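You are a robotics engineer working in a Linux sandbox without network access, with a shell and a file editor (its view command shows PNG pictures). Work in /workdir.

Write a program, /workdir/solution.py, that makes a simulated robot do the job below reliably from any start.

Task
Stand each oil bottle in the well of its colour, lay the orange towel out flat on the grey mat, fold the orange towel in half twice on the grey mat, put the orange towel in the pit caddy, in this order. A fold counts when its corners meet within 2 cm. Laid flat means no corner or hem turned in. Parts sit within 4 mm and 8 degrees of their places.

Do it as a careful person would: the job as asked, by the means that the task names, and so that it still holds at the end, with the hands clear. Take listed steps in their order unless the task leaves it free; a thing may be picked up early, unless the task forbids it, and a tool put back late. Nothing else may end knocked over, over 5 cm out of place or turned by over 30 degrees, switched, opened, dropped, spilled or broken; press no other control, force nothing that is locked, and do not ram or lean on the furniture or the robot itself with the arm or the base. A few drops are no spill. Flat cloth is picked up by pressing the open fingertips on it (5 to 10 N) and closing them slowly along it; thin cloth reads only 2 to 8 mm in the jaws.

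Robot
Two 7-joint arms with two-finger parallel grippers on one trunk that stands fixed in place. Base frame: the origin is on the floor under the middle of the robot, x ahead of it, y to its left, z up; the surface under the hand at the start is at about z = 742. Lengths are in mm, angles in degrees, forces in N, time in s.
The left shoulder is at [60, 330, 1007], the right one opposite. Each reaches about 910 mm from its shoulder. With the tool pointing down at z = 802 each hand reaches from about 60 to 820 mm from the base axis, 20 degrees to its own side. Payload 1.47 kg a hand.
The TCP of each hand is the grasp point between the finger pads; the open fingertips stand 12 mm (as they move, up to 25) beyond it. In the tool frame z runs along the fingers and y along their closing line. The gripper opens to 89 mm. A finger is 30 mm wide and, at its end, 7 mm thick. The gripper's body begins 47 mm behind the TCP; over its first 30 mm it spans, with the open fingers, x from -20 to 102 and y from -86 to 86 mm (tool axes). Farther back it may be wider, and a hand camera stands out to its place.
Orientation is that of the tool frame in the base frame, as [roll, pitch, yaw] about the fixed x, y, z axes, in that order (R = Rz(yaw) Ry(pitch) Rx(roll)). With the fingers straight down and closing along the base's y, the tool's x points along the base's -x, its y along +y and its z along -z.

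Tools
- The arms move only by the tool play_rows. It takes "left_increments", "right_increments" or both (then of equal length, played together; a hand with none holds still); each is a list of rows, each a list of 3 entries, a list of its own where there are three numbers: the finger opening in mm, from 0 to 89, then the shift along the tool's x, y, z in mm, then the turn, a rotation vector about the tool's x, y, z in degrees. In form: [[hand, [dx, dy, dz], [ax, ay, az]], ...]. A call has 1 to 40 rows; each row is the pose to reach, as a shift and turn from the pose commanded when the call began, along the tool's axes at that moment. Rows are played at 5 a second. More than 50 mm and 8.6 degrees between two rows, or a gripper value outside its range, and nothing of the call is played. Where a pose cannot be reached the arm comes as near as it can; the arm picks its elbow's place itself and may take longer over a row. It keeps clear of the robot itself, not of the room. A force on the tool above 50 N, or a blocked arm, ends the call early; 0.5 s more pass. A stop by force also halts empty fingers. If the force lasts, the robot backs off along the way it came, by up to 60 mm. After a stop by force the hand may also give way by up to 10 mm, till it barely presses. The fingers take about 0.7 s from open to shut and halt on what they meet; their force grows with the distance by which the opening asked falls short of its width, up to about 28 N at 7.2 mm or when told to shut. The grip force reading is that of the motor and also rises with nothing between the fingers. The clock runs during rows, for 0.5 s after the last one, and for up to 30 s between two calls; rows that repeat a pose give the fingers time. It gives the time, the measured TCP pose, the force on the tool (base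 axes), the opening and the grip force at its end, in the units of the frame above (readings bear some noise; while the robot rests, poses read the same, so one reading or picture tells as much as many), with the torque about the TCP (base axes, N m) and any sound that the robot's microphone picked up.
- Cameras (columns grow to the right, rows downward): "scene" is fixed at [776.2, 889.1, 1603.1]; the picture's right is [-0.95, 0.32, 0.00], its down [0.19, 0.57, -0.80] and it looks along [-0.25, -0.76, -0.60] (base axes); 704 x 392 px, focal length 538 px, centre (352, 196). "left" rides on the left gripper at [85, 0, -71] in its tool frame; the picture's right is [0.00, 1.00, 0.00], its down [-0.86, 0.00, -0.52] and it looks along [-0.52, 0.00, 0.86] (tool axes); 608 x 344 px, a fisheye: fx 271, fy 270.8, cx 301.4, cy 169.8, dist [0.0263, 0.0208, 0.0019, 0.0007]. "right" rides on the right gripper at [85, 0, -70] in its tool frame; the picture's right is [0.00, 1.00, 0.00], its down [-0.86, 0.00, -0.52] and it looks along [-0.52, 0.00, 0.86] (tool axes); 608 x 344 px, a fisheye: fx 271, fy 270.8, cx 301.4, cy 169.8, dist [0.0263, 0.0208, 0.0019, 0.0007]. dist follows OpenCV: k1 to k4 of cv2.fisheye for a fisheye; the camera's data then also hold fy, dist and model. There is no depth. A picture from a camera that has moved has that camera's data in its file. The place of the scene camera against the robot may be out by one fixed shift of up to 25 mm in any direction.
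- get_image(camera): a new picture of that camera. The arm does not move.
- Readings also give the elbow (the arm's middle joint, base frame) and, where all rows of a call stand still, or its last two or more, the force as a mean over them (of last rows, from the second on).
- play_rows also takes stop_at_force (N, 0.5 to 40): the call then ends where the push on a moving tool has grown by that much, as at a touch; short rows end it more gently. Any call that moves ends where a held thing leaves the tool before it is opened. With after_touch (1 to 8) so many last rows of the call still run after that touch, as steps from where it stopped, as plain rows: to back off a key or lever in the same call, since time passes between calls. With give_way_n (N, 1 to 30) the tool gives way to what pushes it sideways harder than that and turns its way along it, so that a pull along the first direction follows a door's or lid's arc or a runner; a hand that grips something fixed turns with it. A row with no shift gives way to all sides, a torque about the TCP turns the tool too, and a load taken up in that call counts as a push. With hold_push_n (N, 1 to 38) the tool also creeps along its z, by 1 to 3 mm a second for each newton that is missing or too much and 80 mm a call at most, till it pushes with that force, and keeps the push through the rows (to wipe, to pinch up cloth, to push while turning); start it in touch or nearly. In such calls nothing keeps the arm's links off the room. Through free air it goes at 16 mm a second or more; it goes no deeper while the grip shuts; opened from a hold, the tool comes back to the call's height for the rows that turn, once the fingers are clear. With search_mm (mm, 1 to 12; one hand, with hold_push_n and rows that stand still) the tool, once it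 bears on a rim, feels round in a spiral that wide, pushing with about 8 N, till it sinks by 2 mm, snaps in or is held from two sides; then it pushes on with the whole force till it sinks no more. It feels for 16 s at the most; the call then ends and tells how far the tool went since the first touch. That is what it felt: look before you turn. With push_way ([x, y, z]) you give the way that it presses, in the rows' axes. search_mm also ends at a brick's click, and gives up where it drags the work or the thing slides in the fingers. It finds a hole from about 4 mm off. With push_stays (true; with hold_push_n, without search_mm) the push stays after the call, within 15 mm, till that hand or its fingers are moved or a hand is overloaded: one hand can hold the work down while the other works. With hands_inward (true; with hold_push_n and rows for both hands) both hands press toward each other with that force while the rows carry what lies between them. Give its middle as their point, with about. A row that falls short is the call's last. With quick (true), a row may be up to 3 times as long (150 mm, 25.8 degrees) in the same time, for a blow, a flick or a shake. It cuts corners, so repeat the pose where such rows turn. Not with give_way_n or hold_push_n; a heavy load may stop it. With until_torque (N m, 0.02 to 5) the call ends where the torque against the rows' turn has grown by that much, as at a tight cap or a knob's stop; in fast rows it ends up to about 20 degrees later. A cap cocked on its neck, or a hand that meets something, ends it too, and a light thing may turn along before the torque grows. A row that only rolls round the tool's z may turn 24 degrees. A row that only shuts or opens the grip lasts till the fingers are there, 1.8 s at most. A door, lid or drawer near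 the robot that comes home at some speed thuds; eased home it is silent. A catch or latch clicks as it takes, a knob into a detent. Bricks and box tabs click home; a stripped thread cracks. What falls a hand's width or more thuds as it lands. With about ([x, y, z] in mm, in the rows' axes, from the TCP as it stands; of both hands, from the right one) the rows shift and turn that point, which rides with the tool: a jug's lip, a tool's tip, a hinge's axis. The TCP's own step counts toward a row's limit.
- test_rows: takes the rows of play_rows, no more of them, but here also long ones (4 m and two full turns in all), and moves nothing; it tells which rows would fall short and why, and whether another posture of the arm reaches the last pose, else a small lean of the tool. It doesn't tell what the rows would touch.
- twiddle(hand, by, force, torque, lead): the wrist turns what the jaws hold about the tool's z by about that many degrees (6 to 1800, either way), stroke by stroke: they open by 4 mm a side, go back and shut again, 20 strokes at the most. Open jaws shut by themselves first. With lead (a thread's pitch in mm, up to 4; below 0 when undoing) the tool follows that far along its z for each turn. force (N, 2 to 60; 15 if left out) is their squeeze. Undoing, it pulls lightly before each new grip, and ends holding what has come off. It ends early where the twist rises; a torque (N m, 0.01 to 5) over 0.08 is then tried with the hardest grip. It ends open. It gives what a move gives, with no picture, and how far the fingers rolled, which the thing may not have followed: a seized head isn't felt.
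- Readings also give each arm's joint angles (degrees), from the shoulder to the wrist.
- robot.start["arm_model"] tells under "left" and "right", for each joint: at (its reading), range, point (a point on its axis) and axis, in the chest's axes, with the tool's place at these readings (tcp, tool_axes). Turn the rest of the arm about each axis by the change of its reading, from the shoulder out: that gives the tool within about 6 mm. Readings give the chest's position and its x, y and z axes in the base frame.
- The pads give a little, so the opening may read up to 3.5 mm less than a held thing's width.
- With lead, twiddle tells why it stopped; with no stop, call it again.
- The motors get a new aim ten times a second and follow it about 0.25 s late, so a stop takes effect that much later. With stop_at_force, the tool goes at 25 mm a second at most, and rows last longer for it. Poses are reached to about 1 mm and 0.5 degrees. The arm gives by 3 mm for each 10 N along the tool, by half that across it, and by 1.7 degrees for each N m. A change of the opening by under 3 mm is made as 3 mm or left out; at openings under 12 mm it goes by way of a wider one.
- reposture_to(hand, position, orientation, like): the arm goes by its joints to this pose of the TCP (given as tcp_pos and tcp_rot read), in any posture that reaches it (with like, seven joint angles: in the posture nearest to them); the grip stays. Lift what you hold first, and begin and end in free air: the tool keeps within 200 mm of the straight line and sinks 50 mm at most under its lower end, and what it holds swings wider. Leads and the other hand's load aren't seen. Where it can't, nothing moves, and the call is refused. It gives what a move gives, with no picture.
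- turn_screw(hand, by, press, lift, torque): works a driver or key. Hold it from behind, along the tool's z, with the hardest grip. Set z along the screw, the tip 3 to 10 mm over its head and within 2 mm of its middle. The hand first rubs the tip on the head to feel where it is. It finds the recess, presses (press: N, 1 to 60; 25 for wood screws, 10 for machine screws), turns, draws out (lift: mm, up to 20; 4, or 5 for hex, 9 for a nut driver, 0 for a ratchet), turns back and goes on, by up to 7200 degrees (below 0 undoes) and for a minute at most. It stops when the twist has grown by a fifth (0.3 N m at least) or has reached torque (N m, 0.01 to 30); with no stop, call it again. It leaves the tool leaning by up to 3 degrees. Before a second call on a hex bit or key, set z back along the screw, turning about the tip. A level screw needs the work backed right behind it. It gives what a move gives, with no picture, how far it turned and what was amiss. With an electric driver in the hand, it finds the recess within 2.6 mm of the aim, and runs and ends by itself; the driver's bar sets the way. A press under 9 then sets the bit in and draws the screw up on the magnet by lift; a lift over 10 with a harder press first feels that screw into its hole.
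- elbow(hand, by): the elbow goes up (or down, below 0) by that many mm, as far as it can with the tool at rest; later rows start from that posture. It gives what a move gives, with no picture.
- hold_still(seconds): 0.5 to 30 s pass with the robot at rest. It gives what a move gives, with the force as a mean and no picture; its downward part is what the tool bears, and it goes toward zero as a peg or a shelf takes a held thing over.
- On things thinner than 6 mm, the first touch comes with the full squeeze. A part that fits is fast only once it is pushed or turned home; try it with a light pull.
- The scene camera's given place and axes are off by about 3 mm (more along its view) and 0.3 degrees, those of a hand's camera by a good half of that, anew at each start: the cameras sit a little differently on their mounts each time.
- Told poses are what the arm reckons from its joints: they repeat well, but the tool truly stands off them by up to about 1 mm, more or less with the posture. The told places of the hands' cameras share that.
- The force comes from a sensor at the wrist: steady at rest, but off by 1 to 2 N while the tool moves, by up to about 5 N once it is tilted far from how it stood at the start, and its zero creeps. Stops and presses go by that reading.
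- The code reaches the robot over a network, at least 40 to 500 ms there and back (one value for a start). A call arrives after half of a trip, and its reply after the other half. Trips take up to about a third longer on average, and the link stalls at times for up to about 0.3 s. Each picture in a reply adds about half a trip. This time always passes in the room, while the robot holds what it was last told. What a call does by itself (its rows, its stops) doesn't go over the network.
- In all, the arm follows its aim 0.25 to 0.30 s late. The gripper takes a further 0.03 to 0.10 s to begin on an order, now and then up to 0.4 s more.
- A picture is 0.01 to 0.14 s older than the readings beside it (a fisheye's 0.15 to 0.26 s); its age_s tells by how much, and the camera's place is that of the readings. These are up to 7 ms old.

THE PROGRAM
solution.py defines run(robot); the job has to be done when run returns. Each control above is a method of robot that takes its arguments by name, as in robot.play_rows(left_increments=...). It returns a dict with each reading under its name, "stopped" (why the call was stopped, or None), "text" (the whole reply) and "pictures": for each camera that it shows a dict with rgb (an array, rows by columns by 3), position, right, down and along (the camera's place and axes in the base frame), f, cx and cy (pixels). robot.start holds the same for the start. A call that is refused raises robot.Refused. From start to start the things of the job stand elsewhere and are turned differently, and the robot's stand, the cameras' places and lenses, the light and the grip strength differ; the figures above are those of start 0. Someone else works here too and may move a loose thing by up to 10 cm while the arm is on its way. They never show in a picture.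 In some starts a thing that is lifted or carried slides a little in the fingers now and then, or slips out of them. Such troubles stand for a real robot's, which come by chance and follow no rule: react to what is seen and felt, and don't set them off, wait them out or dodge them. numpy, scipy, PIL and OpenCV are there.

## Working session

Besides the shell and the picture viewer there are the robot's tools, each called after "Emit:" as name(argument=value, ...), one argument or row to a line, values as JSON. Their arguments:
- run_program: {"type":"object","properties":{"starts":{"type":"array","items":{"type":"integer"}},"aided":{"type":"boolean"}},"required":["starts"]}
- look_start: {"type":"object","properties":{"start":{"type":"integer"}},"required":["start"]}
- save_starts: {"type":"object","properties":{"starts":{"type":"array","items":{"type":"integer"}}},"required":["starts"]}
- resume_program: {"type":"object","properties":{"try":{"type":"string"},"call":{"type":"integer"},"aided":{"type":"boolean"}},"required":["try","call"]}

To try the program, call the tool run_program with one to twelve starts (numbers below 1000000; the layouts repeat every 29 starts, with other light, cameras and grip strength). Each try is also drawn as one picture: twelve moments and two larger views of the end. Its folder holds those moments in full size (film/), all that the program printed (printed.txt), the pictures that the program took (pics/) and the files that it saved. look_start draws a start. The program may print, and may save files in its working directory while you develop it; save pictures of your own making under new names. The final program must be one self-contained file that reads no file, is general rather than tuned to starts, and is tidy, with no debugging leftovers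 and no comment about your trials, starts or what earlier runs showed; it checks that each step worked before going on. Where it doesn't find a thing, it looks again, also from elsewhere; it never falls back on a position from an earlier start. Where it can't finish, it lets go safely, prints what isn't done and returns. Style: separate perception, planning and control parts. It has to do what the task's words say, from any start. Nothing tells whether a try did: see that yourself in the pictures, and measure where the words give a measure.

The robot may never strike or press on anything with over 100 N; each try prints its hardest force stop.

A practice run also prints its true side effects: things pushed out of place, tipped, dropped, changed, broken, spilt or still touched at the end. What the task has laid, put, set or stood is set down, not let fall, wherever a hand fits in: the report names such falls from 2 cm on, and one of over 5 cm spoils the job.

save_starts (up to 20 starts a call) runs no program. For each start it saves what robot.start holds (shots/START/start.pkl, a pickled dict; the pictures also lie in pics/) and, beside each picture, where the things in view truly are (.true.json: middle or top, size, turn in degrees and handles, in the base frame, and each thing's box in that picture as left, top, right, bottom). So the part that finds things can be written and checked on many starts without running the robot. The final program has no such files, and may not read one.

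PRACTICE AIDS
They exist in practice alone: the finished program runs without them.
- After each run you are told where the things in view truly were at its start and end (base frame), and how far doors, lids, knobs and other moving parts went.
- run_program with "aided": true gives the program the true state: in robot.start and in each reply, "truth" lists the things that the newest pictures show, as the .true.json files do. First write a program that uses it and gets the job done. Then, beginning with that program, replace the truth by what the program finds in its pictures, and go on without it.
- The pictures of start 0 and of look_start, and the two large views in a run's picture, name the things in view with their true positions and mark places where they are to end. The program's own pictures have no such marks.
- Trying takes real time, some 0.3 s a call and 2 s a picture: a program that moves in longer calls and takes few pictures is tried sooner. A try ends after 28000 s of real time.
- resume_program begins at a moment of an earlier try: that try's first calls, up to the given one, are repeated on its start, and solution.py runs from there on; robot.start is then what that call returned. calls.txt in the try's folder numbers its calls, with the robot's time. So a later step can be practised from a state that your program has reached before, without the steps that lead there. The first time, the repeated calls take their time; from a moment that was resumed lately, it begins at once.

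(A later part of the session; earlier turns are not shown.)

```bash
cd /workdir; cat src/d_ctl.py src/e_bottles.py
```

```text
# ======================================================================================
# Control
# ======================================================================================

class Arms:
    """Plays poses on the robot and keeps its latest readings."""

    def __init__(self, robot):
        self.robot = robot
        self.reading = robot.start
        self.mat = None
        self.grip = {hand: 0.0 if robot.start[hand + "_grasp_force"] > 10 else self.width(hand)
                     for hand in HANDS}

    def turn(self, hand):
        return Rotation.from_euler("xyz", self.reading[hand + "_tcp_rot"], degrees=True)

    def pose(self, hand):
        return pose_from(self.reading[hand + "_tcp_pos"], self.turn(hand), self.grip[hand])

    def width(self, hand):
        return float(self.reading[hand + "_gripper_width"])

    def force(self, hand):
        return np.array(self.reading[hand + "_force"], float)

    def play(self, rows, **options):
        """One call: `rows` holds, for each row, the poses by hand. True if it ran to its end."""
        for hand in rows[0]:
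            back, start = self.turn(hand).inv(), self.pose(hand).pos
            options[hand + "_increments"] = [
                [float(np.clip(row[hand].grip, 0.0, OPEN)),
                 back.apply(row[hand].pos - start).tolist(),
                 (back * rotation(row[hand])).as_rotvec(degrees=True).tolist()] for row in rows]
        self.reading = self.robot.play_rows(**options)
        self.grip.update({hand: pose.grip for hand, pose in rows[-1].items()})
        return not self.reading["stopped"]

    def elbow_room(self):
        """How far the right elbow is from the wall beside the mat."""
        return self.mat.side(np.array(self.reading["right_elbow"][:2])) - WALL if self.mat else np.inf

    def rows_at_once(self, rows):
        """How many rows fit in one call. The right elbow moves no faster than its wrist, and is
        looked after before it can get to the wall."""
        if "right" not in rows[0]:
            return 40
        wrists = [wrist_of("right", pose)[0] for pose in [self.pose("right")] + [row["right"] for row in rows]]
        path = np.cumsum(np.linalg.norm(np.diff(wrists, axis=0), axis=1))
        return int(np.clip((path < self.elbow_room()).sum(), 1, 40))

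    def move(self, goals, step=45.0, least=1, rest=0, **options):
        """Takes hands through poses, in step with each other. True if nothing stopped them.

        `goals` gives a pose or a list of poses by hand, `step` the longest row, `least` the
        fewest rows from one pose to the next, and `rest` the rows of standing still at the end.
        """
        goals = {hand: [goal] if isinstance(goal, Pose) else list(goal)
                 for hand, goal in goals.items()}
        legs = [{hand: poses[min(i, len(poses) - 1)] for hand, poses in goals.items()}
                for i in range(max(map(len, goals.values())))]
        for _ in range(40):
            if "right" in goals and not options and self.elbow_room() < 80.0:
                self.reading = self.robot.elbow(hand="right", by=200.0)
            start, rows, leg_of_row = {hand: self.pose(hand) for hand in goals}, [], []
            for number, leg in enumerate(legs):
                count = max(least, *(rows_needed(h, start[h], leg[h], step) for h in leg))
                rows += [{h: blend(h, start[h], leg[h], k / count) for h in leg}
                         for k in range(1, count + 1)]
                leg_of_row += [number] * count
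                start = leg
            count = self.rows_at_once(rows)
            if len(rows) <= count:
                return self.play((rows + rows[-1:] * rest)[:40], **options)
            if not self.play(rows[:count], **options):
                break
            legs = legs[leg_of_row[count]:]
        return False

    def travel(self, goals, rest=0):
        """Takes hands to poses through free air, each keeping out of the other's way."""
        legs = plan_travel({hand: self.pose(hand) for hand in HANDS}, goals)
        for leg in legs:
            self.move(leg, rest=rest if leg is legs[-1] else 0)
        for hand, goal in goals.items():
            if goal.pos[2] > TABLE + 220.0:
                self.straighten(hand)

    def shift(self, hands, xy=(0.0, 0.0), z=0.0, **options):
        return self.move({hand: shifted(self.pose(hand), xy, z) for hand in hands}, **options)

    def set_grip(self, hands, grip, least=1, **options):
        return self.move({hand: self.pose(hand)._replace(grip=grip) for hand in hands},
                         least=least, **options)

    def wait(self, seconds):
        self.reading = self.robot.hold_still(seconds=seconds)

    def unwind(self, hand, pose):
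        """Goes to a pose by the joints, ending with the elbow up and the wrist unwound."""
        side = -1.0 if hand == "left" else 1.0
        like = [side * bearing(hand, pose.pos), 10, 0, 100, 0, 80, -side * roll(hand, pose)]
        try:
            self.reading = self.robot.reposture_to(
                hand=hand, position=pose.pos.tolist(), like=like,
                orientation=rotation(pose).as_euler("xyz", degrees=True).tolist())
        except self.robot.Refused:
            self.move({hand: pose})

    def straighten(self, hand):
        """Unwinds an arm, in free air, whose elbow has wandered aside or whose joints have turned over."""
        pose, joints = self.pose(hand), self.reading[hand + "_joint angles"]
        swung = joints[0] - (-1.0 if hand == "left" else 1.0) * heading(wrist_of(hand, pose)[0])
        if abs(wrap(swung)) > 10.0 or abs(joints[2]) > 20.0:
            self.unwind(hand, pose)

    def picture(self, hand):
        picture = dict(self.robot.get_image(camera=hand)["pictures"][hand])
        for key in ("position", "right", "down", "along"):
            picture[key] = np.array(picture[key], float)
        picture["rgb"] = np.ascontiguousarray(picture["rgb"], np.uint8)
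        picture["covered"] = gripper_mask(picture, self.pose(hand)._replace(grip=self.width(hand)))
        return picture

    def look(self, hand, pose):
        """Goes to a pose, lets the picture catch up, and takes it."""
        self.travel({hand: pose}, rest=2)
        return self.picture(hand)


# ======================================================================================
# The job
# ======================================================================================

class GiveUp(Exception):
    """A step can't be finished."""


class Bottles:
    """Finds the caddy and stands the bottles in its wells, with the left hand."""

    SWEEP = ((600.0, 120.0), (740.0, 60.0), (580.0, -80.0), (660.0, 290.0), (450.0, 120.0))

    def __init__(self, arms):
        self.arms = arms
        self.caddy = None
        self.standing = {}

    def read(self, picture, middle, held=None):
        """Updates the caddy and the bottles from a picture; also returns the rings in it."""
        rings = find_rings(picture, middle, 320.0)
        standing = find_standing(picture, middle, 320.0)
        standing.pop(held, None)
        if self.caddy:
            caddy = refit_caddy(self.caddy, rings, standing)
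        else:
            row = find_row(rings)
            caddy = row and read_caddy(picture, row)
        if caddy:
            self.caddy, self.standing = caddy, standing
        return bool(caddy), rings

    def survey(self, held=None, turn=0.0):
        """Looks for the caddy where it was, then all over the table, and then at it closely."""
        def view(xy, height, turn=0.0):
            pose = view_pose("left", xy, height, bearing("left", xy) + turn)
            pose = pose._replace(grip=self.arms.grip["left"] if held else OPEN)
            return self.read(self.arms.look("left", pose), xy, held)

        def closely(turn):
            return view(self.caddy.tray - 70.0 * self.caddy.inward, 300.0, turn)[0]

        if self.caddy and (closely(turn) or closely(turn + 50.0)):
            return
        for xy in self.SWEEP:
            found, rings = view(xy, 430.0)
            named = [ring.xy for ring in rings if ring.colour]
            for aside in (0.0, 50.0, -50.0):
                if not found and len(named) >= 2:
                    found = view(np.median(named, axis=0), 300.0, aside)[0]
            if found and (closely(turn) or closely(turn + 50.0)):
                return
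        raise GiveUp("the caddy was not found")

    def left_to_do(self):
        return [colour for colour in self.caddy.order if colour not in self.standing
                or norm(self.standing[colour] - self.caddy.well(colour)) > 6.0]

    def holds(self, grasp):
        return abs(self.arms.width("left") - grasp.grip.width + 0.5) < 5.0

    def lift(self, grasp):
        """How high the foot of a bottle is that the hand holds as planned."""
        return self.arms.pose("left").pos[2] - grasp.pose((0.0, 0.0), 0.0, 0.0, 0.0).pos[2]

    def pick(self, grasp, colour):
        """Takes an upright bottle; returns where its foot is in the tool's frame, or None."""
        arms, xy = self.arms, self.standing[colour]

        def over(lift, opening=grasp.grip.opening):
            return grasp.pose(xy, grasp.pick_yaw, lift, opening)

        picture = arms.look("left", drawn_in("left", over(OVER_BOTTLES)))
        seen = find_standing(picture, xy, 60.0).get(colour)
        if seen is None or norm(seen - xy) > 15.0:
            return None
        xy = self.standing[colour] = seen
        arms.move({"left": over(48.0)}, step=25.0)
        if arms.move({"left": over(0.0)}, step=5.0, stop_at_force=5.0):
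            arms.set_grip(["left"], 0.0, least=3)
            held = arms.pose("left").pos + arms.turn("left").apply([0.0, 0.0, grasp.grip.depth])
            foot = arms.turn("left").inv().apply([*held[:2], FLOOR] - arms.pose("left").pos)
            if self.holds(grasp) and arms.move({"left": over(OVER_BOTTLES, 0.0)}, step=25.0):
                return foot
        self.let_go(grasp)
        return None

    def let_go(self, grasp):
        self.arms.set_grip(["left"], grasp.grip.release, least=2)
        self.arms.shift(["left"], z=max(OVER_BOTTLES - self.lift(grasp), 0.0), step=25.0)

    def find_well(self, grasp, colour):
        """Carries a bottle to where it doesn't hide its well; returns the well's exact place."""
        for _ in range(2):
            well = self.caddy.well(colour)
            pose = grasp.pose(well - grasp.pitch * way(grasp.place_yaw), grasp.place_yaw, OVER_BOTTLES, 0.0)
            picture = self.arms.look("left", drawn_in("left", pose))
            if not self.holds(grasp):
                return None
            for ring in find_rings(picture, well, 60.0):
                if ring.colour in (colour, None) and norm(ring.xy - well) < 10.0:
                    return ring.xy
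            self.survey(held=colour)
        return self.caddy.well(colour)

    def line_up(self, grasp, colour, foot, well, offset):
        """Moves the held bottle, just over its well, to a small offset from the well's middle."""
        arms = self.arms
        for _ in range(2):
            place = arms.pose("left").pos + arms.turn("left").apply(foot)
            miss = miss_of_foot(arms.picture("left"), place, well, colour) if self.holds(grasp) else None
            if miss is None:
                return False
            if norm(miss + offset) > 0.5:
                arms.shift(["left"], miss + offset, rest=2)
            if norm(miss + offset) < 2.0:
                break
        return True

    def seat(self, grasp, colour, foot, well):
        """Lines the held bottle up with its well and lowers it in. True once it stands in it."""
        arms, axes = self.arms, np.array([way(grasp.place_yaw), way(grasp.place_yaw + 90.0)])
        seated = grasp.pose(well, grasp.place_yaw, 0.0, 0.0)
        arms.move({"left": [drawn_in("left", shifted(seated, z=OVER_BOTTLES)),
                            shifted(seated, z=RIM - FLOOR + 22.0)]}, step=25.0)
        if not arms.move({"left": shifted(seated, z=RIM - FLOOR + 3.0)}, step=5.0, rest=2, stop_at_force=3.0):
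            arms.shift(["left"], z=4.0, rest=2)
        for offset in ((0, 0), (0, 0), (-1, 0), (1, 0), (0, 1), (0, -1), (-2, 0), (2, 0)):
            if not self.line_up(grasp, colour, foot, well, 1.1 * (offset @ axes)):
                return False
            above = self.lift(grasp)
            if arms.shift(["left"], z=-12.0, step=1.5, stop_at_force=3.0):
                arms.shift(["left"], z=-4.0 - self.lift(grasp), step=4.0, stop_at_force=5.0)
            dbg('SEAT', colour, offset, round(self.lift(grasp), 1))
            if self.lift(grasp) < 12.0:
                return True
            arms.shift(["left"], z=above - self.lift(grasp), rest=2)
        return False

    def put_back(self, grasp, xy):
        arms = self.arms
        arms.shift(["left"], z=max(OVER_BOTTLES - self.lift(grasp), 0.0))
        arms.move({"left": [grasp.pose(xy, grasp.pick_yaw, lift, 0.0) for lift in (OVER_BOTTLES, 30.0)]}, step=25.0)
        arms.move({"left": grasp.pose(xy, grasp.pick_yaw, -5.0, 0.0)}, step=4.0, stop_at_force=4.0)

    def plan(self, colour):
        others = [xy for name, xy in self.standing.items() if name != colour]
        return plan_bottle(self.caddy, self.standing[colour], colour, others)

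    def stand(self, colour):
        """Takes one bottle to its well, or else puts it back. True if it went in."""
        grasp = self.plan(colour)
        dbg(colour, grasp)
        foot = self.pick(grasp, colour)
        if foot is None:
            dbg('NOPICK')
            return False
        home = np.array([self.caddy.row, self.caddy.inward]) @ (self.standing[colour] - self.caddy.middle)
        well = self.find_well(grasp, colour)
        done = well is not None and self.seat(grasp, colour, foot, well)
        if done:
            self.standing[colour] = well
        elif self.holds(grasp):
            dbg('PUTBACK')
            self.put_back(grasp, self.caddy.middle + home @ [self.caddy.row, self.caddy.inward])
        self.let_go(grasp)
        return done

    def stand_all(self):
        """Fills the wells in the order that leaves the camera a clear view of each."""
        for turn in (0.0, 0.0, 40.0, -40.0) * 3:
            self.survey(turn=turn)
            if not self.left_to_do():
                return
            colours = [colour for colour in self.left_to_do() if colour in self.standing]
            dbg('survey', self.caddy, self.standing, self.left_to_do())
            if colours and way(self.plan(colours[0]).place_yaw) @ self.caddy.row < 0.0:
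                colours.reverse()
            for colour in colours:
                if colour not in self.standing or not self.stand(colour):
                    break
        raise GiveUp("not every bottle could be stood in its well")
```

```bash
cd /workdir; cat src/e_towel.py src/f_run.py; cat dev/hook.py dev/x3.py dev/x5.py dev/e87.py dev/top.py
```

```text
class Setback(Exception):
    """A step went wrong, and the towel has to be spread anew."""


class Towel:
    """Spreads the towel on the mat, folds it twice and puts it in the caddy."""

    def __init__(self, arms, bottles):
        self.arms, self.bottles = arms, bottles
        self.mat = None
        self.cloth = None

    @property
    def room(self):
        return Room(self.bottles.caddy, self.mat)

    def find_mat(self):
        self.arms.move({"left": rest_pose("left")})
        for xy in ((560.0, -230.0), (560.0, -80.0), (480.0, -380.0)):
            self.mat = find_mat(self.arms.look("right", view_pose("right", xy, 470.0, 0.0)), xy)
            if self.mat:
                self.arms.mat = self.mat
                return
        raise GiveUp("the mat was not found")

    def view(self, xy, height, z, turn=0.0):
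        hand, other = HANDS if self.mat.side(xy) > 170.0 else HANDS[::-1]
        yaw = heading(self.mat.out) + (turn if hand == "right" else -turn)
        pose = view_pose(hand, xy + (0.0 if turn else 0.09 * height) * way(yaw), height, yaw)
        self.arms.travel({hand: pose, other: rest_pose(other)}, rest=2)
        return find_towel(self.arms.picture(hand), xy, z)

    def look(self, xy, height=480.0, z=TABLE + 4.0):
        """Finds the whole towel: near xy if it is there, else on the mat or beside it."""
        places = [xy] + [self.mat.place(*p) for p in ((200.0, 0.0), (100.0, 400.0), (150.0, 250.0))]
        for xy in places:
            cloth = self.view(xy, height, z)
            for more, turn in ((40.0, 0.0), (60.0, 90.0)):
                if cloth and not cloth.whole:
                    cloth = self.view(cloth.middle, height + more, z, turn)
            if cloth and cloth.whole:
                self.cloth = cloth
                return cloth
            height = 480.0
        raise GiveUp("the towel was not found")

    def held(self, hand):
        return self.arms.grip[hand] <= GENTLE and self.arms.width(hand) > max(self.arms.grip[hand] + 0.5, 1.5)

    def pinch(self, pinches, force=7.0):
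        """Presses the open fingertips on the cloth and shuts them. True if all hands hold it."""
        arms = self.arms
        poses = {hand: pinch.pose for hand, pinch in pinches.items()}
        arms.travel({**{hand: rest_pose(hand) for hand in HANDS}, **approach(pinches)})
        arms.move({hand: shifted(pose, z=60.0) for hand, pose in poses.items()})
        for hand, pose in poses.items():
            arms.move({hand: shifted(pose, z=-12.0)}, step=5.0, stop_at_force=2.5)
        arms.move({hand: arms.pose(hand) for hand in poses}, least=5, hold_push_n=force)
        shut = {hand: pinch.shut(arms.pose(hand)) for hand, pinch in pinches.items()}
        for _ in range(4):
            if not arms.move(shut, least=9 // max(map(len, shut.values())) + 1, hold_push_n=force):
                arms.grip.update({hand: arms.width(hand) for hand in shut})
                shut = {hand: poses[-1:] for hand, poses in shut.items()}
            elif max(map(arms.width, shut)) > 25.0:
                force = max(force / 2, 3.0)
                shut = {hand: [shifted(arms.pose(hand), z=1.0)] for hand in shut}
            else:
                break
        if all(self.held(hand) and arms.width(hand) < 30.0 for hand in pinches):
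            return True
        self.let_go(list(pinches))
        return False

    def carry(self, legs, step=20.0):
        """Moves the towel leg by leg, and makes sure after each that it is still held."""
        for leg in legs:
            for _ in range(3):
                arrived = self.arms.move(leg, step=step)
                if not all(self.held(hand) for hand in leg):
                    raise Setback("the towel slipped")
                if arrived:
                    break

    def let_go(self, hands, opening=56.0):
        self.arms.set_grip(hands, opening, least=3)
        self.arms.move({hand: drawn_in(hand, shifted(self.arms.pose(hand), z=150.0)) for hand in hands}, step=25.0)

    def poses(self):
        return {hand: self.arms.pose(hand) for hand in HANDS}

    def hang(self, slant):
        """Lifts the towel to the mat's front and draws it taut; returns the pair of hands."""
        self.carry(plan_lift(self.mat, self.poses(), slant), step=30.0)
        pair, front = pair_of(self.poses(), slant), middle_of(self.poses())
        if pair.span < 395.0:
            self.arms.move(pair._replace(span=400.0).at(front, CARRY), step=3.0, stop_at_force=2.0)
        if not all(map(self.held, HANDS)):
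            raise Setback("the towel slipped")
        return pair._replace(span=max(pair_of(self.poses()).span - 6.0, pair.span), out=heading(self.mat.out))

    def trail(self, pair):
        """Lays the hanging towel away from the robot, so that its free end comes to lie near."""
        legs = plan_trail(self.room, pair)
        self.carry(legs)
        self.let_go(HANDS)
        return (middle_of(legs[0]) + 2 * middle_of(legs[-1])) / 3

    def draw(self):
        """Lays down whatever one hand still holds, drawn out long."""
        holding = sorted(filter(self.held, HANDS), key=self.arms.width)[:1]
        free = [hand for hand in HANDS if hand not in holding]
        self.arms.set_grip(free, 56.0, least=3)
        self.arms.move({hand: drawn_in(hand, shifted(self.arms.pose(hand), z=60.0)) for hand in free})
        self.arms.travel({hand: rest_pose(hand) for hand in free})
        for hand in holding:
            with suppress(Setback):
                self.carry(plan_draw(self.mat, hand, self.arms.pose(hand)), step=25.0)
            self.let_go([hand])
        return self.mat.place(110.0, 20.0)

    def lay(self, pair, length, width):
        """Lays the towel that hangs by a hem flat, toward the robot."""
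        legs, middle = plan_lay(self.room, pair, length, width)
        self.carry(legs[:1], step=30.0)
        self.arms.wait(1.0)
        self.carry(legs[1:])
        self.smooth_out(pair, legs[-1])
        return middle

    def smooth_out(self, pair, poses):
        """Opens the hands on the hem that they have laid, each toward its own corner."""
        wider = pair._replace(span=pair.span + 36.0).at(middle_of(poses), fingertip(poses["left"])[2])
        self.arms.move({hand: pose._replace(grip=44.0) for hand, pose in wider.items()}, least=6)
        self.let_go(HANDS, 44.0)

    def put_down(self, hem, lengthwise, beyond):
        """Lifts what both hands have pinched and lays it down in the way that suits the hold."""
        pair = self.hang(0.0 if hem else TRAIL_SLANT)
        if pair.span < 140.0:
            return self.draw(), pair
        if hem and pair.span < 240.0:
            return self.lay(pair, TOWEL_LENGTH, TOWEL_WIDTH), pair
        if beyond and (215.0 if lengthwise else WIDE_HOLD) < pair.span < DIAGONAL_HOLD:
            return self.lay(pair._replace(slant=10.0), TOWEL_WIDTH, TOWEL_LENGTH), pair
        return self.trail(pair), pair

    def fetch(self):
        """Takes the towel out of the tray and draws it out on the mat."""
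        pinches = plan_fetch(self.bottles.caddy, self.cloth)
        if self.pinch(pinches, 5.0):
            pose = pinches["left"].pose
            self.arms.move({"left": within_reach("left", pose_at(pose.pos, TABLE + 460.0, pose.yaw, 0.0))}, step=25.0)
            return self.draw()
        return self.cloth.middle

    def spread(self, xy):
        """Lifts the towel by its tips and lays it down again, till it lies flat and ready for folding."""
        inset, last, best, stale, hem = 18.0, None, 0.0, 0, None
        for _ in range(30):
            cloth = self.look(xy)
            dbg('SPREAD', DBG.n, round(cloth.spread, 2))
            if cloth.is_flat() and lies_ready(self.room, cloth):
                return
            if self.bottles.caddy.distance(cloth.middle) < 0.0:
                xy = self.fetch()
                continue
            best, stale = (cloth.spread, 0) if cloth.spread > best + 0.05 else (best, stale + 1)
            hem = None if hem and cloth.spread < 0.8 else plan_hem(self.room, cloth)
            pinches = hem or stale < 5 and plan_tips(self.room, cloth, inset, last and last._replace(stale=stale))
            if not pinches:
                pinches, best = plan_tip(self.room, cloth, inset), 0.0
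            if not self.pinch(pinches):
                xy, inset = cloth.middle, min(inset + 8.0, 42.0)
                continue
            inset = 18.0
            try:
                if len(pinches) == 1:
                    xy, last = self.draw(), None
                    continue
                left, right = (fingertip(pose)[:2] for pose in self.poses().values())
                xy, pair = self.put_down(hem, cloth.lengthwise(left, right) > 0.7,
                                         left_of(right - left) @ (cloth.middle - left) > 0.0)
                last = Hold(np.array([fingertip(pose)[:2] for pose in self.poses().values()]), pair.span, 0)
            except Setback:
                dbg('SLIP')
                xy, last = self.draw(), None
        raise GiveUp("the towel could not be laid flat")

    def take(self, pinches, force):
        if not self.pinch(pinches, force):
            raise Setback("the pinch missed the towel")

    def fold_across(self):
        """Lifts the towel by the middles of its long hems and lays it down doubled."""
        self.take(plan_halving(self.room, self.cloth), 7.0)
        up, down = plan_doubling(self.room, self.poses(), P['leans'])
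        self.carry(up)
        self.arms.wait(1.0)
        self.carry(down, step=15.0)
        self.let_go(HANDS, 30.0)
        self.look(middle_of(down[-1]) + TOWEL_LENGTH / 4 * self.mat.out, 330.0, TABLE + 6.0)

    def fold_along(self):
        """Turns the right edge of the doubled towel over onto the left one."""
        box = self.cloth.box(self.mat.out)
        pinch, legs = plan_turnover(self.cloth.corners(box))
        self.take({"right": pinch}, 12.0)
        self.carry(legs, step=12.0)
        self.arms.move({"right": plan_release(self.arms.pose("right"), 30.0)}, step=8.0, least=5)
        self.arms.shift(["right"], z=120.0)
        self.look(box.place(0.0, box.width / 4), 260.0, TABLE + 12.0)

    def stow(self, goal, ahead):
        """Takes the packet next to its four corners and lays it in the tray."""
        arms = self.arms
        corner, out = self.cloth.stack(self.mat.out)
        cost, pinch = corner_pinch(self.room, corner, out)
        if cost > 12.0:
            raise Setback("the hand has no room at the towel's corner")
        turn = wrap(pinch.pose.yaw - heading(pinch.inward))
        self.take({"left": pinch}, 12.0)
        grip = fingertip(arms.pose("left"))[:2]
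        self.carry(plan_raising(grip, out, turn), step=20.0)
        depth, side = (grip - corner) @ np.transpose([out, left_of(out)])
        legs = plan_lowering(goal + depth * ahead + side * left_of(ahead), ahead, turn)
        self.carry(legs[:1], step=30.0)
        arms.wait(1.0)
        self.carry(legs[1:], step=12.0)
        self.stroke_flat(ahead)

    def stroke_flat(self, ahead):
        """Sets the held edge down and opens the hand on it, so that the outer finger strokes it flat."""
        arms, opening = self.arms, CORNER_BITE + 5.0
        arms.shift(["left"], z=-22.0, step=4.0, stop_at_force=2.0)
        opened = shifted(arms.pose("left"), (opening - arms.width("left")) / 2 * ahead)._replace(grip=opening)
        arms.move({"left": opened}, least=11, rest=3, hold_push_n=5.0)
        arms.shift(["left"], z=50.0, step=12.0)
        arms.move({"left": drawn_in("left", shifted(arms.pose("left"), z=100.0))})

    def put_away(self):
        xy = self.mat.place(100.0, 400.0)
        for _ in range(4):
            self.spread(xy)
            try:
                self.fold_across()
                self.fold_along()
                self.bottles.survey()
                caddy = self.bottles.caddy
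                self.stow(caddy.tray + 90.0 * caddy.inward + 72.0 * left_of(caddy.inward), caddy.inward)
                return
            except Setback:
                xy = self.draw()
        raise GiveUp("the towel could not be folded")


def clear_hands(arms):
    """Lowers whatever the hands still hold, lets go of it and takes them away."""
    for hand in HANDS:
        if arms.grip[hand] <= GENTLE and arms.width(hand) > 1.5:
            arms.shift([hand], z=TABLE - arms.pose(hand).pos[2], step=5.0, stop_at_force=3.0)
            arms.set_grip([hand], 56.0, least=3)
        if arms.pose(hand).pos[2] < TABLE + 150.0:
            arms.move({hand: drawn_in(hand, shifted(arms.pose(hand), z=150.0))}, step=25.0)
    arms.travel({hand: rest_pose(hand) for hand in HANDS})


def run(robot):
    arms = Arms(robot)
    bottles = Bottles(arms)
    towel = Towel(arms, bottles)
    for hand in reversed(HANDS):
        arms.unwind(hand, rest_pose(hand))
    try:
        bottles.stand_all()
        towel.find_mat()
        towel.put_away()
    except GiveUp as reason:
        print(f"Not done: {reason}.")
    clear_hands(arms)


# ---- development hook (not part of the final program)
import pickle as _pk
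class DBG: n=0; truth={}; log=open('log.txt','w')
def dbg(*a): print(*a,file=DBG.log,flush=True)
def true(name,top=False): return DBG.truth.get((name,top))
def r1(v): return np.round(np.asarray(v,float),1).tolist()
class _Robot:
    def __init__(s,r):
        s._r=r; s.start=r.start; s.Refused=r.Refused
        DBG.truth.update({(t['name'],'top' in t):t for t in r.start.get('truth') or []})
    def get_image(s,**k):
        x=s._r.get_image(**k); s.t=x.get('truth') or []
        DBG.truth.update({(t['name'],'top' in t):t for t in s.t}); return x
    def __getattr__(s,n):
        f=getattr(s._r,n)
        def g(**k):
            x=f(**k); hs=[h for h in HANDS if h+'_increments' in k or k.get('hand')==h]
            o={a:b for a,b in k.items() if 'increments' not in a and a not in('position','orientation','like','hand')}
            dbg(f"   . {x['time']} {n[:4]}",*[f"{h[0]}{len(k.get(h+'_increments',[]))} {r1(x[h+'_tcp_pos'])} F{x[h+'_force']} w{x[h+'_gripper_width']}/{x[h+'_grasp_force']} q{np.round(x[h+'_joint angles']).astype(int).tolist()} e{np.int32(x[h+'_elbow']).tolist()}" for h in hs],o or '',(x['stopped'] or '').replace('the commanded pose','')[:150],('|'+x['text'][-400:] if 'search_mm' in k else ''),*[l for l in x['text'].splitlines() if 'sound' in l or 'thud' in l or 'short' in l])
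            return x
        return g
_pic=Arms.picture
def _picture(self,hand):
    p=_pic(self,hand); DBG.n+=1
    _pk.dump({'pic':p,'truth':self.robot.t,'tool':tuple(self.pose(hand)),'hand':hand,'width':self.width(hand)},open(f'v_{DBG.n:02d}_{hand}.pkl','wb'))
    t=[t for t in self.robot.t if t['name']=='orange towel']
    dbg(f'pic {DBG.n} {hand}',*([np.int32(t[0]['own_corners']).tolist(),t[0]['lies_open']] if t else []))
    return p
Arms.picture=_picture
_play=Arms.play
def _p(self,rows,**o):
    ok=_play(self,rows,**o)
    for h,q in rows[-1].items():
        e=self.pose(h).pos-q.pos; a=np.degrees((self.turn(h).inv()*rotation(q)).magnitude())
        if ok and not o and (norm(e)>8 or a>3): dbg('   !! off',h,r1(e),round(a,1),'stretch',round(stretch(h,q)),'roll',round(roll(h,q)))
    return ok
Arms.play=_p
_run=run
def run(robot): _run(_Robot(robot))
P={}
def cs(): return np.array(true('orange towel')['own_corners'],float)
def iv(v): return '(%s)'%','.join('%d'%round(x) for x in v)
def size(T,out=None):
    box=T.cloth.box(T.mat.out if out is None else out); return f'[{DBG.n}] {box.depth:.0f}x{box.width:.0f}'
def setup(robot,caddy,mat):
    A=Arms(robot); B=Bottles(A); T=Towel(A,B); T.mat=A.mat=Mat(np.array(mat,float),way(0.))
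    inward=way(caddy[2]+90.); row=-left_of(inward)
    B.caddy=Caddy(np.array(caddy[:2])-WELLS_TO_MIDDLE*inward,row,1,('green','yellow','red','blue','purple'))
    return A,B,T
def offs(ids,out):
    c=cs()[ids]; return (c[:,:2]-c[0,:2])@np.array([out,left_of(out)]).T
def stack(ids,out=way(0.)):
    c=cs()[ids]; e=offs(ids,out); dbg('IDS',DBG.n,ids)
    return ' '.join(n+iv(v) for n,v in zip('BCD',e[1:]))+f" max {max(norm((a-b)[:2]) for a,b in combinations(c,2)):.0f}"
def order():
    c=cs(); o=sorted(range(4),key=lambda i:c[i,0]); a,d=sorted(o[:2],key=lambda i:-c[i,1]); b,cc=sorted(o[2:],key=lambda i:-c[i,1]); return [a,b,cc,d]
def order1():
    c=cs(); o=sorted(range(4),key=lambda i:-c[i,1]); a,b=sorted(o[:2],key=lambda i:c[i,2]); d,cc=sorted(o[2:],key=lambda i:c[i,2]); return [a,b,cc,d]
def one(ids,T):
    out=T.cloth.box(T.mat.out).out; e=offs(ids,out); return f'BA{iv(e[1])} CD{iv(e[2]-e[3])} {size(T)} hd{heading(out):.0f}'
import json
REC=open('rec.txt','w')
def rec(kind,**k):
    print(json.dumps(dict(kind=kind,n=DBG.n,**{a:(np.round(b,1).tolist() if isinstance(b,(np.ndarray,float,np.floating)) else b) for a,b in k.items()},P=P)),file=REC,flush=True)
def worst(ids): return max(norm((a-b)[:2]) for a,b in combinations(cs()[ids],2))
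def closeups(A,T,out):
    try: corner,out=T.cloth.stack(out)
    except Exception: return
    A.travel({'right':rest_pose('right')})
    A.look('left',view_pose('left',corner+(10*out+10*left_of(out)),200.))
P.update(phi=0.,leans=(65.,0.))
def tray_looks(A,B,T):
    cad=B.caddy
    T.cloth=find_towel(A.look('left',view_pose('left',cad.tray+15*cad.inward,280.)),cad.tray,TABLE+14)
    return T.cloth.box(cad.inward).out
def run(robot):
    rng=np.random.default_rng(int(abs(robot.start['left_tcp_pos'][0]*10+robot.start['right_tcp_pos'][1]*1000)))
    A=Arms(robot)
    A.unwind('right',rest_pose('right')); A.unwind('left',rest_pose('left'))
    B=Bottles(A); B.stand_all()
    T=Towel(A,B); T.find_mat(); xy=T.mat.place(100.,400.); first=rng.integers(2)
    for rep in range(4):
      P.update(dict(leans=(65.,0.),phi=-round(rng.uniform(2,8),1)) if (rep+first)%2 else dict(leans=(55.,40.),phi=-round(rng.uniform(4,10),1)))
      n0=DBG.n; T.spread(xy); ids=order(); rec('flat',ids=ids,c=cs()[ids],pics=DBG.n-n0,t=A.reading['time'])
      try:
        T.fold_across(); rec('one',ids=ids,c=cs()[ids]); T.fold_along(); rec('two',ids=ids,c=cs()[ids]); print('F%.0f'%worst(ids),end=' ')
        closeups(A,T,T.mat.out); rec('close',ids=ids,c=cs()[ids])
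        xy=T.cloth.middle
        if worst(ids)<21:
            before=cs()[ids]; out0=T.cloth.box(T.mat.out).out
            B.survey(); cad=B.caddy; goal=cad.inward
            T.stow(cad.tray+90.*cad.inward+72.*left_of(cad.inward),cad.inward); out=tray_looks(A,B,T); xy=cad.tray
            rec('stow',k=2,ids=ids,before=before,out0=np.array(heading(out0)),out=np.array(heading(out)),c=cs()[ids],tray=cad.tray,inw=np.array(heading(goal))); print('S%.0f'%worst(ids),end=' ')
            closeups(A,T,out); rec('close',ids=ids,c=cs()[ids])
        if A.reading['time']>880: break
      except Setback as e: print('setback',e,end=' '); rec('setback'); xy=T.draw()
import sys; sys.path.insert(0,'/workdir/dev')
from cu2 import *
def layer_edges(picture, corner, along, inward, z, SIG=0.9, TH=0.012, A0=14., A1=48.):
    """edges parallel to `along`: depths (inward from corner) and strength"""
    depths=np.arange(-10.,40.,0.5); runs=np.arange(A0,A1,1.0); best=np.zeros(len(depths)); slope=np.zeros(len(depths))
    for s in np.linspace(-0.25,0.25,11):
        xy=corner+runs[:,None,None]*along+(depths[None,:,None]+s*(runs[:,None,None]-runs.mean()))*inward
        rgb,_=sample(picture,np.dstack([xy,np.full(xy.shape[:2],z)]))
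        shade=np.log(rgb[...,0]+2*rgb[...,1]+0.05)
        g=np.gradient(cv2.GaussianBlur(shade,(0,0),SIG/0.5,sigmaY=1.0),0.5,axis=1)
        sc=np.abs(g.mean(0)); k=sc>best; best[k]=sc[k]; slope[k]=s
    peaks=[i for i in range(1,len(depths)-1) if best[i]>TH and best[i]>=best[max(i-3,0):i+4].max()]
    return [(depths[i],slope[i],best[i]) for i in peaks],runs.mean()
if __name__=='__main__':
  E=[]
  for name,p,c,out,prev in load(sys.argv[1:]):
    w=max(norm((a-b)[:2]) for a,b in combinations(c,2))
    if w>30: continue
    cl=find_towel(p,c[:,:2].mean(0),TABLE+14); corner,o=cl.stack(out)
    if o@out<0.98: print(name,'skew',round(heading(o)-heading(out)),cl.whole); continue
    M=np.array([o,left_of(o)]).T; v=(corner-c[:,:2])@M
    L,m=layer_edges(p,corner,-o,-left_of(o),TABLE+20); F,_=layer_edges(p,corner,-left_of(o),-o,TABLE+20,A0=24.,A1=62.)
    f=lambda L:' '.join(f'{d-s*(m-8):.0f}:{1000*b:.0f}' for d,s,b in L)
    print(name,prev['kind'][0]+str(prev.get('k','-')),'D',np.round(v[3]).astype(int),'| L',f(L).ljust(40),'| F',f(F))
```

```bash
cd /workdir; cat dev/rec.py dev/an9.py dev/cu2.py; ls; ls tries 2>/dev/null | tail -5; python dev/rec.py 087 | cut -c1-220
```

```text
import json,sys,glob,numpy as np
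def way(a): return np.array([np.cos(np.radians(a)),np.sin(np.radians(a))])
def off(c,a):
    c=np.array(c); o=way(a); e=(c[:,:2]-c[0,:2])@np.array([o,[-o[1],o[0]]]).T; return e
def s(e): return ' '.join('%s(%3d,%3d)'%(n,*np.round(v)) for n,v in zip('BCD',e[1:]))
for run in sys.argv[1:]:
  for f in sorted(glob.glob(f'runs/{run}*/rec.txt')):
    print(f)
    for l in open(f):
        r=json.loads(l); P=r['P']
        if r['kind']=='flat': print(' flat',r['n'],r['pics'],r['t'])
        if r['kind']=='one':
            c=np.array(r['c']); print('  one',r['n'],'lean',P.get('leans'),P.get('phi'),'BA',(c[1]-c[0])[:2],'CD',(c[2]-c[3])[:2])
        if r['kind']=='two': print('  two',r['n'],'grip',P.get('grip2'),s(off(r['c'],0)),np.array(r['c'])[:,2]-742)
        if r['kind']=='stow':
            a,b=off(r['before'],r['out0']),off(r['c'],r['out'])
            print('   st',r['k'],r['n'],'|',s(b),'| d',s(b-a),np.array(r['c'])[:,2]-742)
        if r['kind']=='setback': print('   setback',r['n'],P)
import sys,glob,json,pickle,re; sys.path.insert(0,'/workdir/dev')
from show import *
D=[]
for run in sys.argv[1:]:
  for f in sorted(glob.glob(f'/workdir/runs/{run}*/rec.txt')):
    R=[json.loads(l) for l in open(f)]
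    for i,r in enumerate(R):
        if r['kind']!='one' or R[i-1]['kind']!='flat': continue
        fl=R[i-1]; c0=np.array(fl['c'])[:,:2]; c1=np.array(r['c'])[:,:2]
        pic=lambda n:pickle.load(open(glob.glob(f[:-7]+f"v_{n:02d}_*")[0],'rb'))['pic']
        c=find_towel(pic(fl['n']),c0.mean(0)); b0=c.box(way(0.)); q0=c.corners(b0)
        cl=find_towel(pic(r['n']),c1.mean(0)-[90,0],TABLE+6); box=cl.box(way(0.)); q=cl.corners(box); out=box.out; M=np.array([out,left_of(out)]).T
        ba,cd=(c1[1]-c1[0])@M,(c1[2]-c1[3])@M
        rel=(cl.outline-box.middle)@M
        def ext(xr,yr,ax):
            k=(rel[:,0]>xr[0])&(rel[:,0]<xr[1])&(rel[:,1]>yr[0])&(rel[:,1]<yr[1]); return np.median(rel[k,ax])
        wf=ext((50,80),(60,300),1)-ext((50,80),(-300,-60),1); wn=ext((-75,-45),(60,300),1)-ext((-75,-45),(-300,-60),1)
        dL=ext((30,300),(75,110),0)-ext((-300,-30),(75,110),0); dR=ext((30,300),(-110,-75),0)-ext((-300,-30),(-110,-75),0)
        d=dict(BAx=ba[0],CDx=cd[0],dl=ba[1],dr=cd[1],far=norm(q[3]-q[2]),near=norm(q[0]-q[1]),L=norm(q[3]-q[0]),R=norm(q[2]-q[1]),wf=wf,wn=wn,dL=dL,dR=dR,fill=cl.area/box.depth/box.width,bd=box.depth,bw=box.width)
        D.append(d)
pickle.dump(D,open('/tmp/an9.pkl','wb'))
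import sys,glob,json,pickle; sys.path.insert(0,'/workdir/dev')
from show import *
def load(runs):
  for run in runs:
    for f in sorted(glob.glob(f'/workdir/runs/{run}*/rec.txt')):
      R=[json.loads(l) for l in open(f)]
      for i,r in enumerate(R):
        if r['kind']!='close': continue
        p=pickle.load(open(glob.glob(f[:-7]+f"v_{r['n']:02d}_*")[0],'rb'))['pic']
        prev=R[i-1]; out=way(prev['out']) if prev['kind']=='stow' else way(0.)
        yield f"{f[-11:-8]} {r['n']}",p,np.array(r['c']),out,prev
def patch(p,corner,out,z,step=0.5,lo=-70,hi=15):
    u=np.arange(hi,lo,-step); X,Y=np.meshgrid(u,u,indexing='ij')
    xy=corner+X[...,None]*out+Y[...,None]*left_of(out)
    return sample(p,np.dstack([xy,np.full_like(X,z)]))[0]
if __name__=='__main__':
  ims=[]
  for name,p,c,out,prev in load(sys.argv[2:]):
    if max(norm((a-b)[:2]) for a,b in combinations(c,2))>30: continue
    cl=find_towel(p,c[:,:2].mean(0),TABLE+14)
    corner,o=cl.stack(out)
    im=patch(p,corner,o,TABLE+20)[...,::-1]; im=np.uint8(np.clip(im*230/np.percentile(im,99),0,255)).copy()
    for n,q in zip('ABCD',c):
        v=(q[:2]-corner)@np.array([o,left_of(o)]).T; q=(int((15-v[1])*2),int((15-v[0])*2)); cv2.circle(im,q,1,(255,0,0),-1); cv2.putText(im,n,(q[0]+2,q[1]+9),0,0.3,(255,255,0),1,cv2.LINE_AA)
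    cv2.putText(im,name,(80,12),0,0.4,(0,255,255),1); ims.append(im)
  print(len(ims)); mont(ims,int(sys.argv[1]),'/workdir/pics/m.png',1)
build.sh
dev
fallback1.py
final.sh
geo.py
last.sh
log.txt
mont.py
pics
rec.txt
runs
shots
solution.py
src
src_bak1
src_bak2
src_bak3
src_bak4
src_bak5
src_bak6
start0
summ.py
top.py
runs/087_start230414/rec.txt
 flat 24 5 440.9
  one 26 lean [55.0, 40.0] -6.0 BA [10.  5.] CD [8. 4.]
  two 27 grip None B( 11,  5) C( 10, 14) D(  9, -6) [ 2.  6.  9. 24.]
   st 2 30 | B( 10,  8) C(  7, 16) D( 10, -4) | d B( -1,  2) C( -2,  1) D(  1,  1) [ 5.  6. 11. 27.]
 flat 38 7 978.5
  one 40 lean [65.0, 0.0] -6.3 BA [ 2. 16.] CD [ 9. 16.]
  two 41 grip None B(  1, 17) C(  2, 11) D( -2,  6) [ 2.  4. 18. 22.]
   st 2 44 | B(  3, 17) C(  5, 13) D(  1,  8) | d B(  2,  0) C(  3,  2) D(  3,  2) [ 5.  5. 18. 30.]
runs/087_start461150/rec.txt
 flat 25 3 248.9
  one 27 lean [55.0, 40.0] -4.8 BA [ 8. 10.] CD [11.  7.]
  two 28 grip None B(  8,  9) C(  8, 16) D(  2, -1) [ 2.  7. 15. 20.]
   setback 30 {'phi': -4.8, 'leans': [55.0, 40.0]}
 flat 40 10 742.6
  one 43 lean [65.0, 0.0] -6.0 BA [5. 8.] CD [11. 10.]
  two 44 grip None B(  5,  8) C(  5, 17) D( -1,  7) [ 2. 10. 17. 21.]
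   st 2 47 | B(  6,  8) C(  6, 14) D(  3,  0) | d B(  1,  0) C(  2, -3) D(  4, -7) [ 7. 11. 17. 28.]
runs/087_start467853/rec.txt
 flat 28 9 462.4
  one 30 lean [65.0, 0.0] -4.0 BA [ 7. 12.] CD [ 8. 14.]
  two 31 grip None B(  7, 12) C(  7,  3) D( -1, -4) [ 3.  2. 18. 23.]
   st 2 34 | B(  2, 13) C( -2,  4) D( -8, -1) | d B( -5,  1) C( -9,  1) D( -7,  3) [ 5.  6. 21. 28.]
 flat 42 7 875.8
  one 44 lean [55.0, 40.0] -9.2 BA [-12.   8.] CD [ 4. 12.]
  two 45 grip None B(-11,  8) C(-36,-34) D(  3, -2) [ 5.  5. 13. 34.]
runs/087_start575951/rec.txt
 flat 23 4 302.3
  one 25 lean [55.0, 40.0] -7.5 BA [6. 6.] CD [6. 6.]
  two 26 grip None B(  7,  6) C(  5, 14) D(  6, -2) [ 2.  7. 10. 24.]
   st 2 29 | B( 68,-14) C( 69, -1) D( 65,-15) | d B( 61,-20) C( 65,-15) D( 59,-14) [ 5.  5.  6. 20.]
 flat 37 7 701.8
  one 39 lean [65.0, 0.0] -3.7 BA [4. 7.] CD [8. 8.]
  two 40 grip None B(  4,  8) C( 11, 15) D(  3,  8) [ 3.  8. 13. 21.]
   st 2 43 | B(  3, 10) C( 10, 14) D(  6,  7) | d B(  0,  2) C(  1, -2) D(  4, -1) [ 5.  8. 12. 28.]
 flat 49 5 1050.2
  one 51 lean [55.0, 40.0] -7.7 BA [-5. -3.] CD [ 9. -2.]
  two 52 grip None B( -4, -1) C(  4,  8) D(  2,-11) [ 4. 12. 17. 23.]
   st 2 55 | B( -4,  3) C(  2, 12) D( -4, -1) | d B(  0,  4) C( -2,  4) D( -6, 10) [ 5.  9. 12. 28.]
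runs/087_start688240/rec.txt
 flat 26 6 346.4
  one 28 lean [65.0, 0.0] -4.7 BA [19. 10.] CD [11. 10.]
  two 29 grip None B( 19, 10) C( 19,  9) D( 15, -4) [ 2.  4. 10. 23.]
 flat 46 16 1097.7
  one 48 lean [55.0, 40.0] -9.6 BA [ 5. 14.] CD [ 3. 15.]
  two 49 grip None B(  6, 14) C( 11,  0) D(  9, -6) [ 2.  2. 19. 23.]
   st 2 52 | B(  6, 12) C( 10, -2) D(  9, -6) | d B(  1, -2) C( -1, -3) D(  0,  0) [ 6.  8. 18. 30.]
runs/087_start755787/rec.txt
 flat 33 9 552.6
  one 35 lean [65.0, 0.0] -2.5 BA [ 8. 13.] CD [12. 15.]
  two 36 grip None B(  8, 13) C(  8,  4) D(  0, -3) [ 2.  8. 18. 20.]
   st 2 39 | B( 12, 11) C( 15,  3) D(  9, -9) | d B(  4, -2) C(  7, -1) D(  9, -6) [ 6.  8. 15. 24.]
 flat 48 8 1059.4
  one 50 lean [55.0, 40.0] -4.9 BA [2. 3.] CD [8. 4.]
  two 51 grip None B(  3,  3) C(  4,  4) D( -3,-13) [ 2. 10. 16. 22.]
   st 2 54 | B(  6,  6) C( 11, -1) D(  9,-18) | d B(  3,  3) C(  7, -5) D( 12, -5) [ 6. 13. 17. 27.]
runs/087_start853159/rec.txt
 flat 26 5 378.7
  one 28 lean [55.0, 40.0] -4.3 BA [5. 7.] CD [12.  8.]
  two 29 grip None B(  4,  8) C(  7, 11) D(  3,  2) [ 2.  7. 12. 22.]
   st 2 32 | B(  3, 10) C(  5, 12) D(  4,  1) | d B( -1,  2) C( -1,  1) D(  1, -1) [ 5.  9. 14. 30.]
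 flat 43 10 1006.1
  one 45 lean [65.0, 0.0] -7.3 BA [-1.  6.] CD [8. 8.]
  two 46 grip None B( -1,  7) C(  0, 15) D( -1,  4) [ 2. 10. 14. 23.]
   st 2 49 | B(  0,  7) C(  1, 14) D( -1,  1) | d B(  1,  0) C(  1, -1) D(  0, -3) [ 6. 11. 17. 28.]
runs/087_start880499/rec.txt
 flat 32 9 493.8
  one 34 lean [55.0, 40.0] -4.8 BA [2. 3.] CD [9. 4.]
  two 35 grip None B(  3,  4) C(  2, 11) D(  0, -2) [ 2. 10. 15. 22.]
   st 2 38 | B( 21, -7) C( 24,  2) D( 22, -9) | d B( 18,-11) C( 23, -9) D( 22, -7) [ 7.  7. 11. 21.]
 flat 46 7 942.4
  one 48 lean [65.0, 0.0] -3.2 BA [ 6. 13.] CD [16. 13.]
  two 49 grip None B(  7, 12) C(  7,  0) D(-11,-13) [ 3.  7. 17. 20.]
runs/087_start883704/rec.txt
 flat 29 5 393.1
  one 31 lean [65.0, 0.0] -4.8 BA [ 6. 15.] CD [15. 15.]
  two 32 grip None B(  6, 15) C(  8,  8) D( -2,  1) [ 2.  6. 13. 20.]
   st 2 35 | B(  9, 14) C(  9,  6) D( -3,  3) | d B(  3, -1) C(  1, -2) D( -1,  2) [ 6.  7. 14. 24.]
 flat 43 7 872.8
  one 45 lean [55.0, 40.0] -8.4 BA [6. 7.] CD [6. 8.]
  two 46 grip None B(  5,  7) C(  3, 11) D(  1, -3) [ 2. 11. 18. 21.]
   st 2 49 | B( 15,  5) C( 15,  5) D( 14, -9) | d B( 10, -2) C( 12, -6) D( 13, -6) [ 6.  9. 15. 23.]
runs/087_start923985/rec.txt
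 flat 26 6 420.8
  one 28 lean [55.0, 40.0] -8.8 BA [8. 5.] CD [9. 2.]
  two 29 grip None B(  8,  5) C( 10, 18) D(  2,  0) [ 2.  8. 10. 21.]
   st 2 32 | B(  6,  5) C( -3, 20) D(-11,  3) | d B( -1,  0) C(-12,  1) D(-13,  2) [ 6.  9. 15. 26.]
 flat 40 7 835.9
  one 42 lean [65.0, 0.0] -3.6 BA [-2. 12.] CD [10. 10.]
  two 43 grip None B( -1, 12) C(  0, 19) D( -3,  7) [ 2.  7. 11. 21.]
   st 2 46 | B(  5, 11) C(  4, 17) D(  2,  6) | d B(  6, -1) C(  5, -2) D(  5, -1) [ 6. 12. 18. 25.]
runs/087_start975839/rec.txt
 flat 30 5 341.9
  one 32 lean [55.0, 40.0] -7.1 BA [4. 4.] CD [9. 7.]
  two 33 grip None B(  4,  4) C(  6, 12) D(  2,  0) [ 2.  8. 12. 25.]
   st 2 36 | B( 10,  2) C(  8,  5) D(  6,-11) | d B(  6, -3) C(  3, -7) D(  4,-11) [ 6.  9. 14. 31.]
 flat 46 9 883.6
  one 48 lean [65.0, 0.0] -4.7 BA [13.  5.] CD [14.  3.]
  two 49 grip None B( 14,  4) C(  9, 19) D( -4,  2) [ 2.  6. 16. 20.]
runs/087_start977820/rec.txt
 flat 31 12 691.2
  one 33 lean [65.0, 0.0] -7.9 BA [8. 9.] CD [14.  9.]
  two 34 grip None B(  8,  9) C(  9, 13) D(  0,  3) [ 2.  8. 13. 20.]
   st 2 37 | B( 12, 10) C( 10, 12) D(  0,  2) | d B(  4,  1) C(  2, -1) D(  0, -1) [ 5.  6. 12. 25.]
 flat 43 5 1035.2
  one 45 lean [55.0, 40.0] -4.7 BA [8. 4.] CD [5. 3.]
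  two 46 grip None B(  8,  4) C( 12, 13) D( -1,-81) [ 2.  8. 18. 31.]
```

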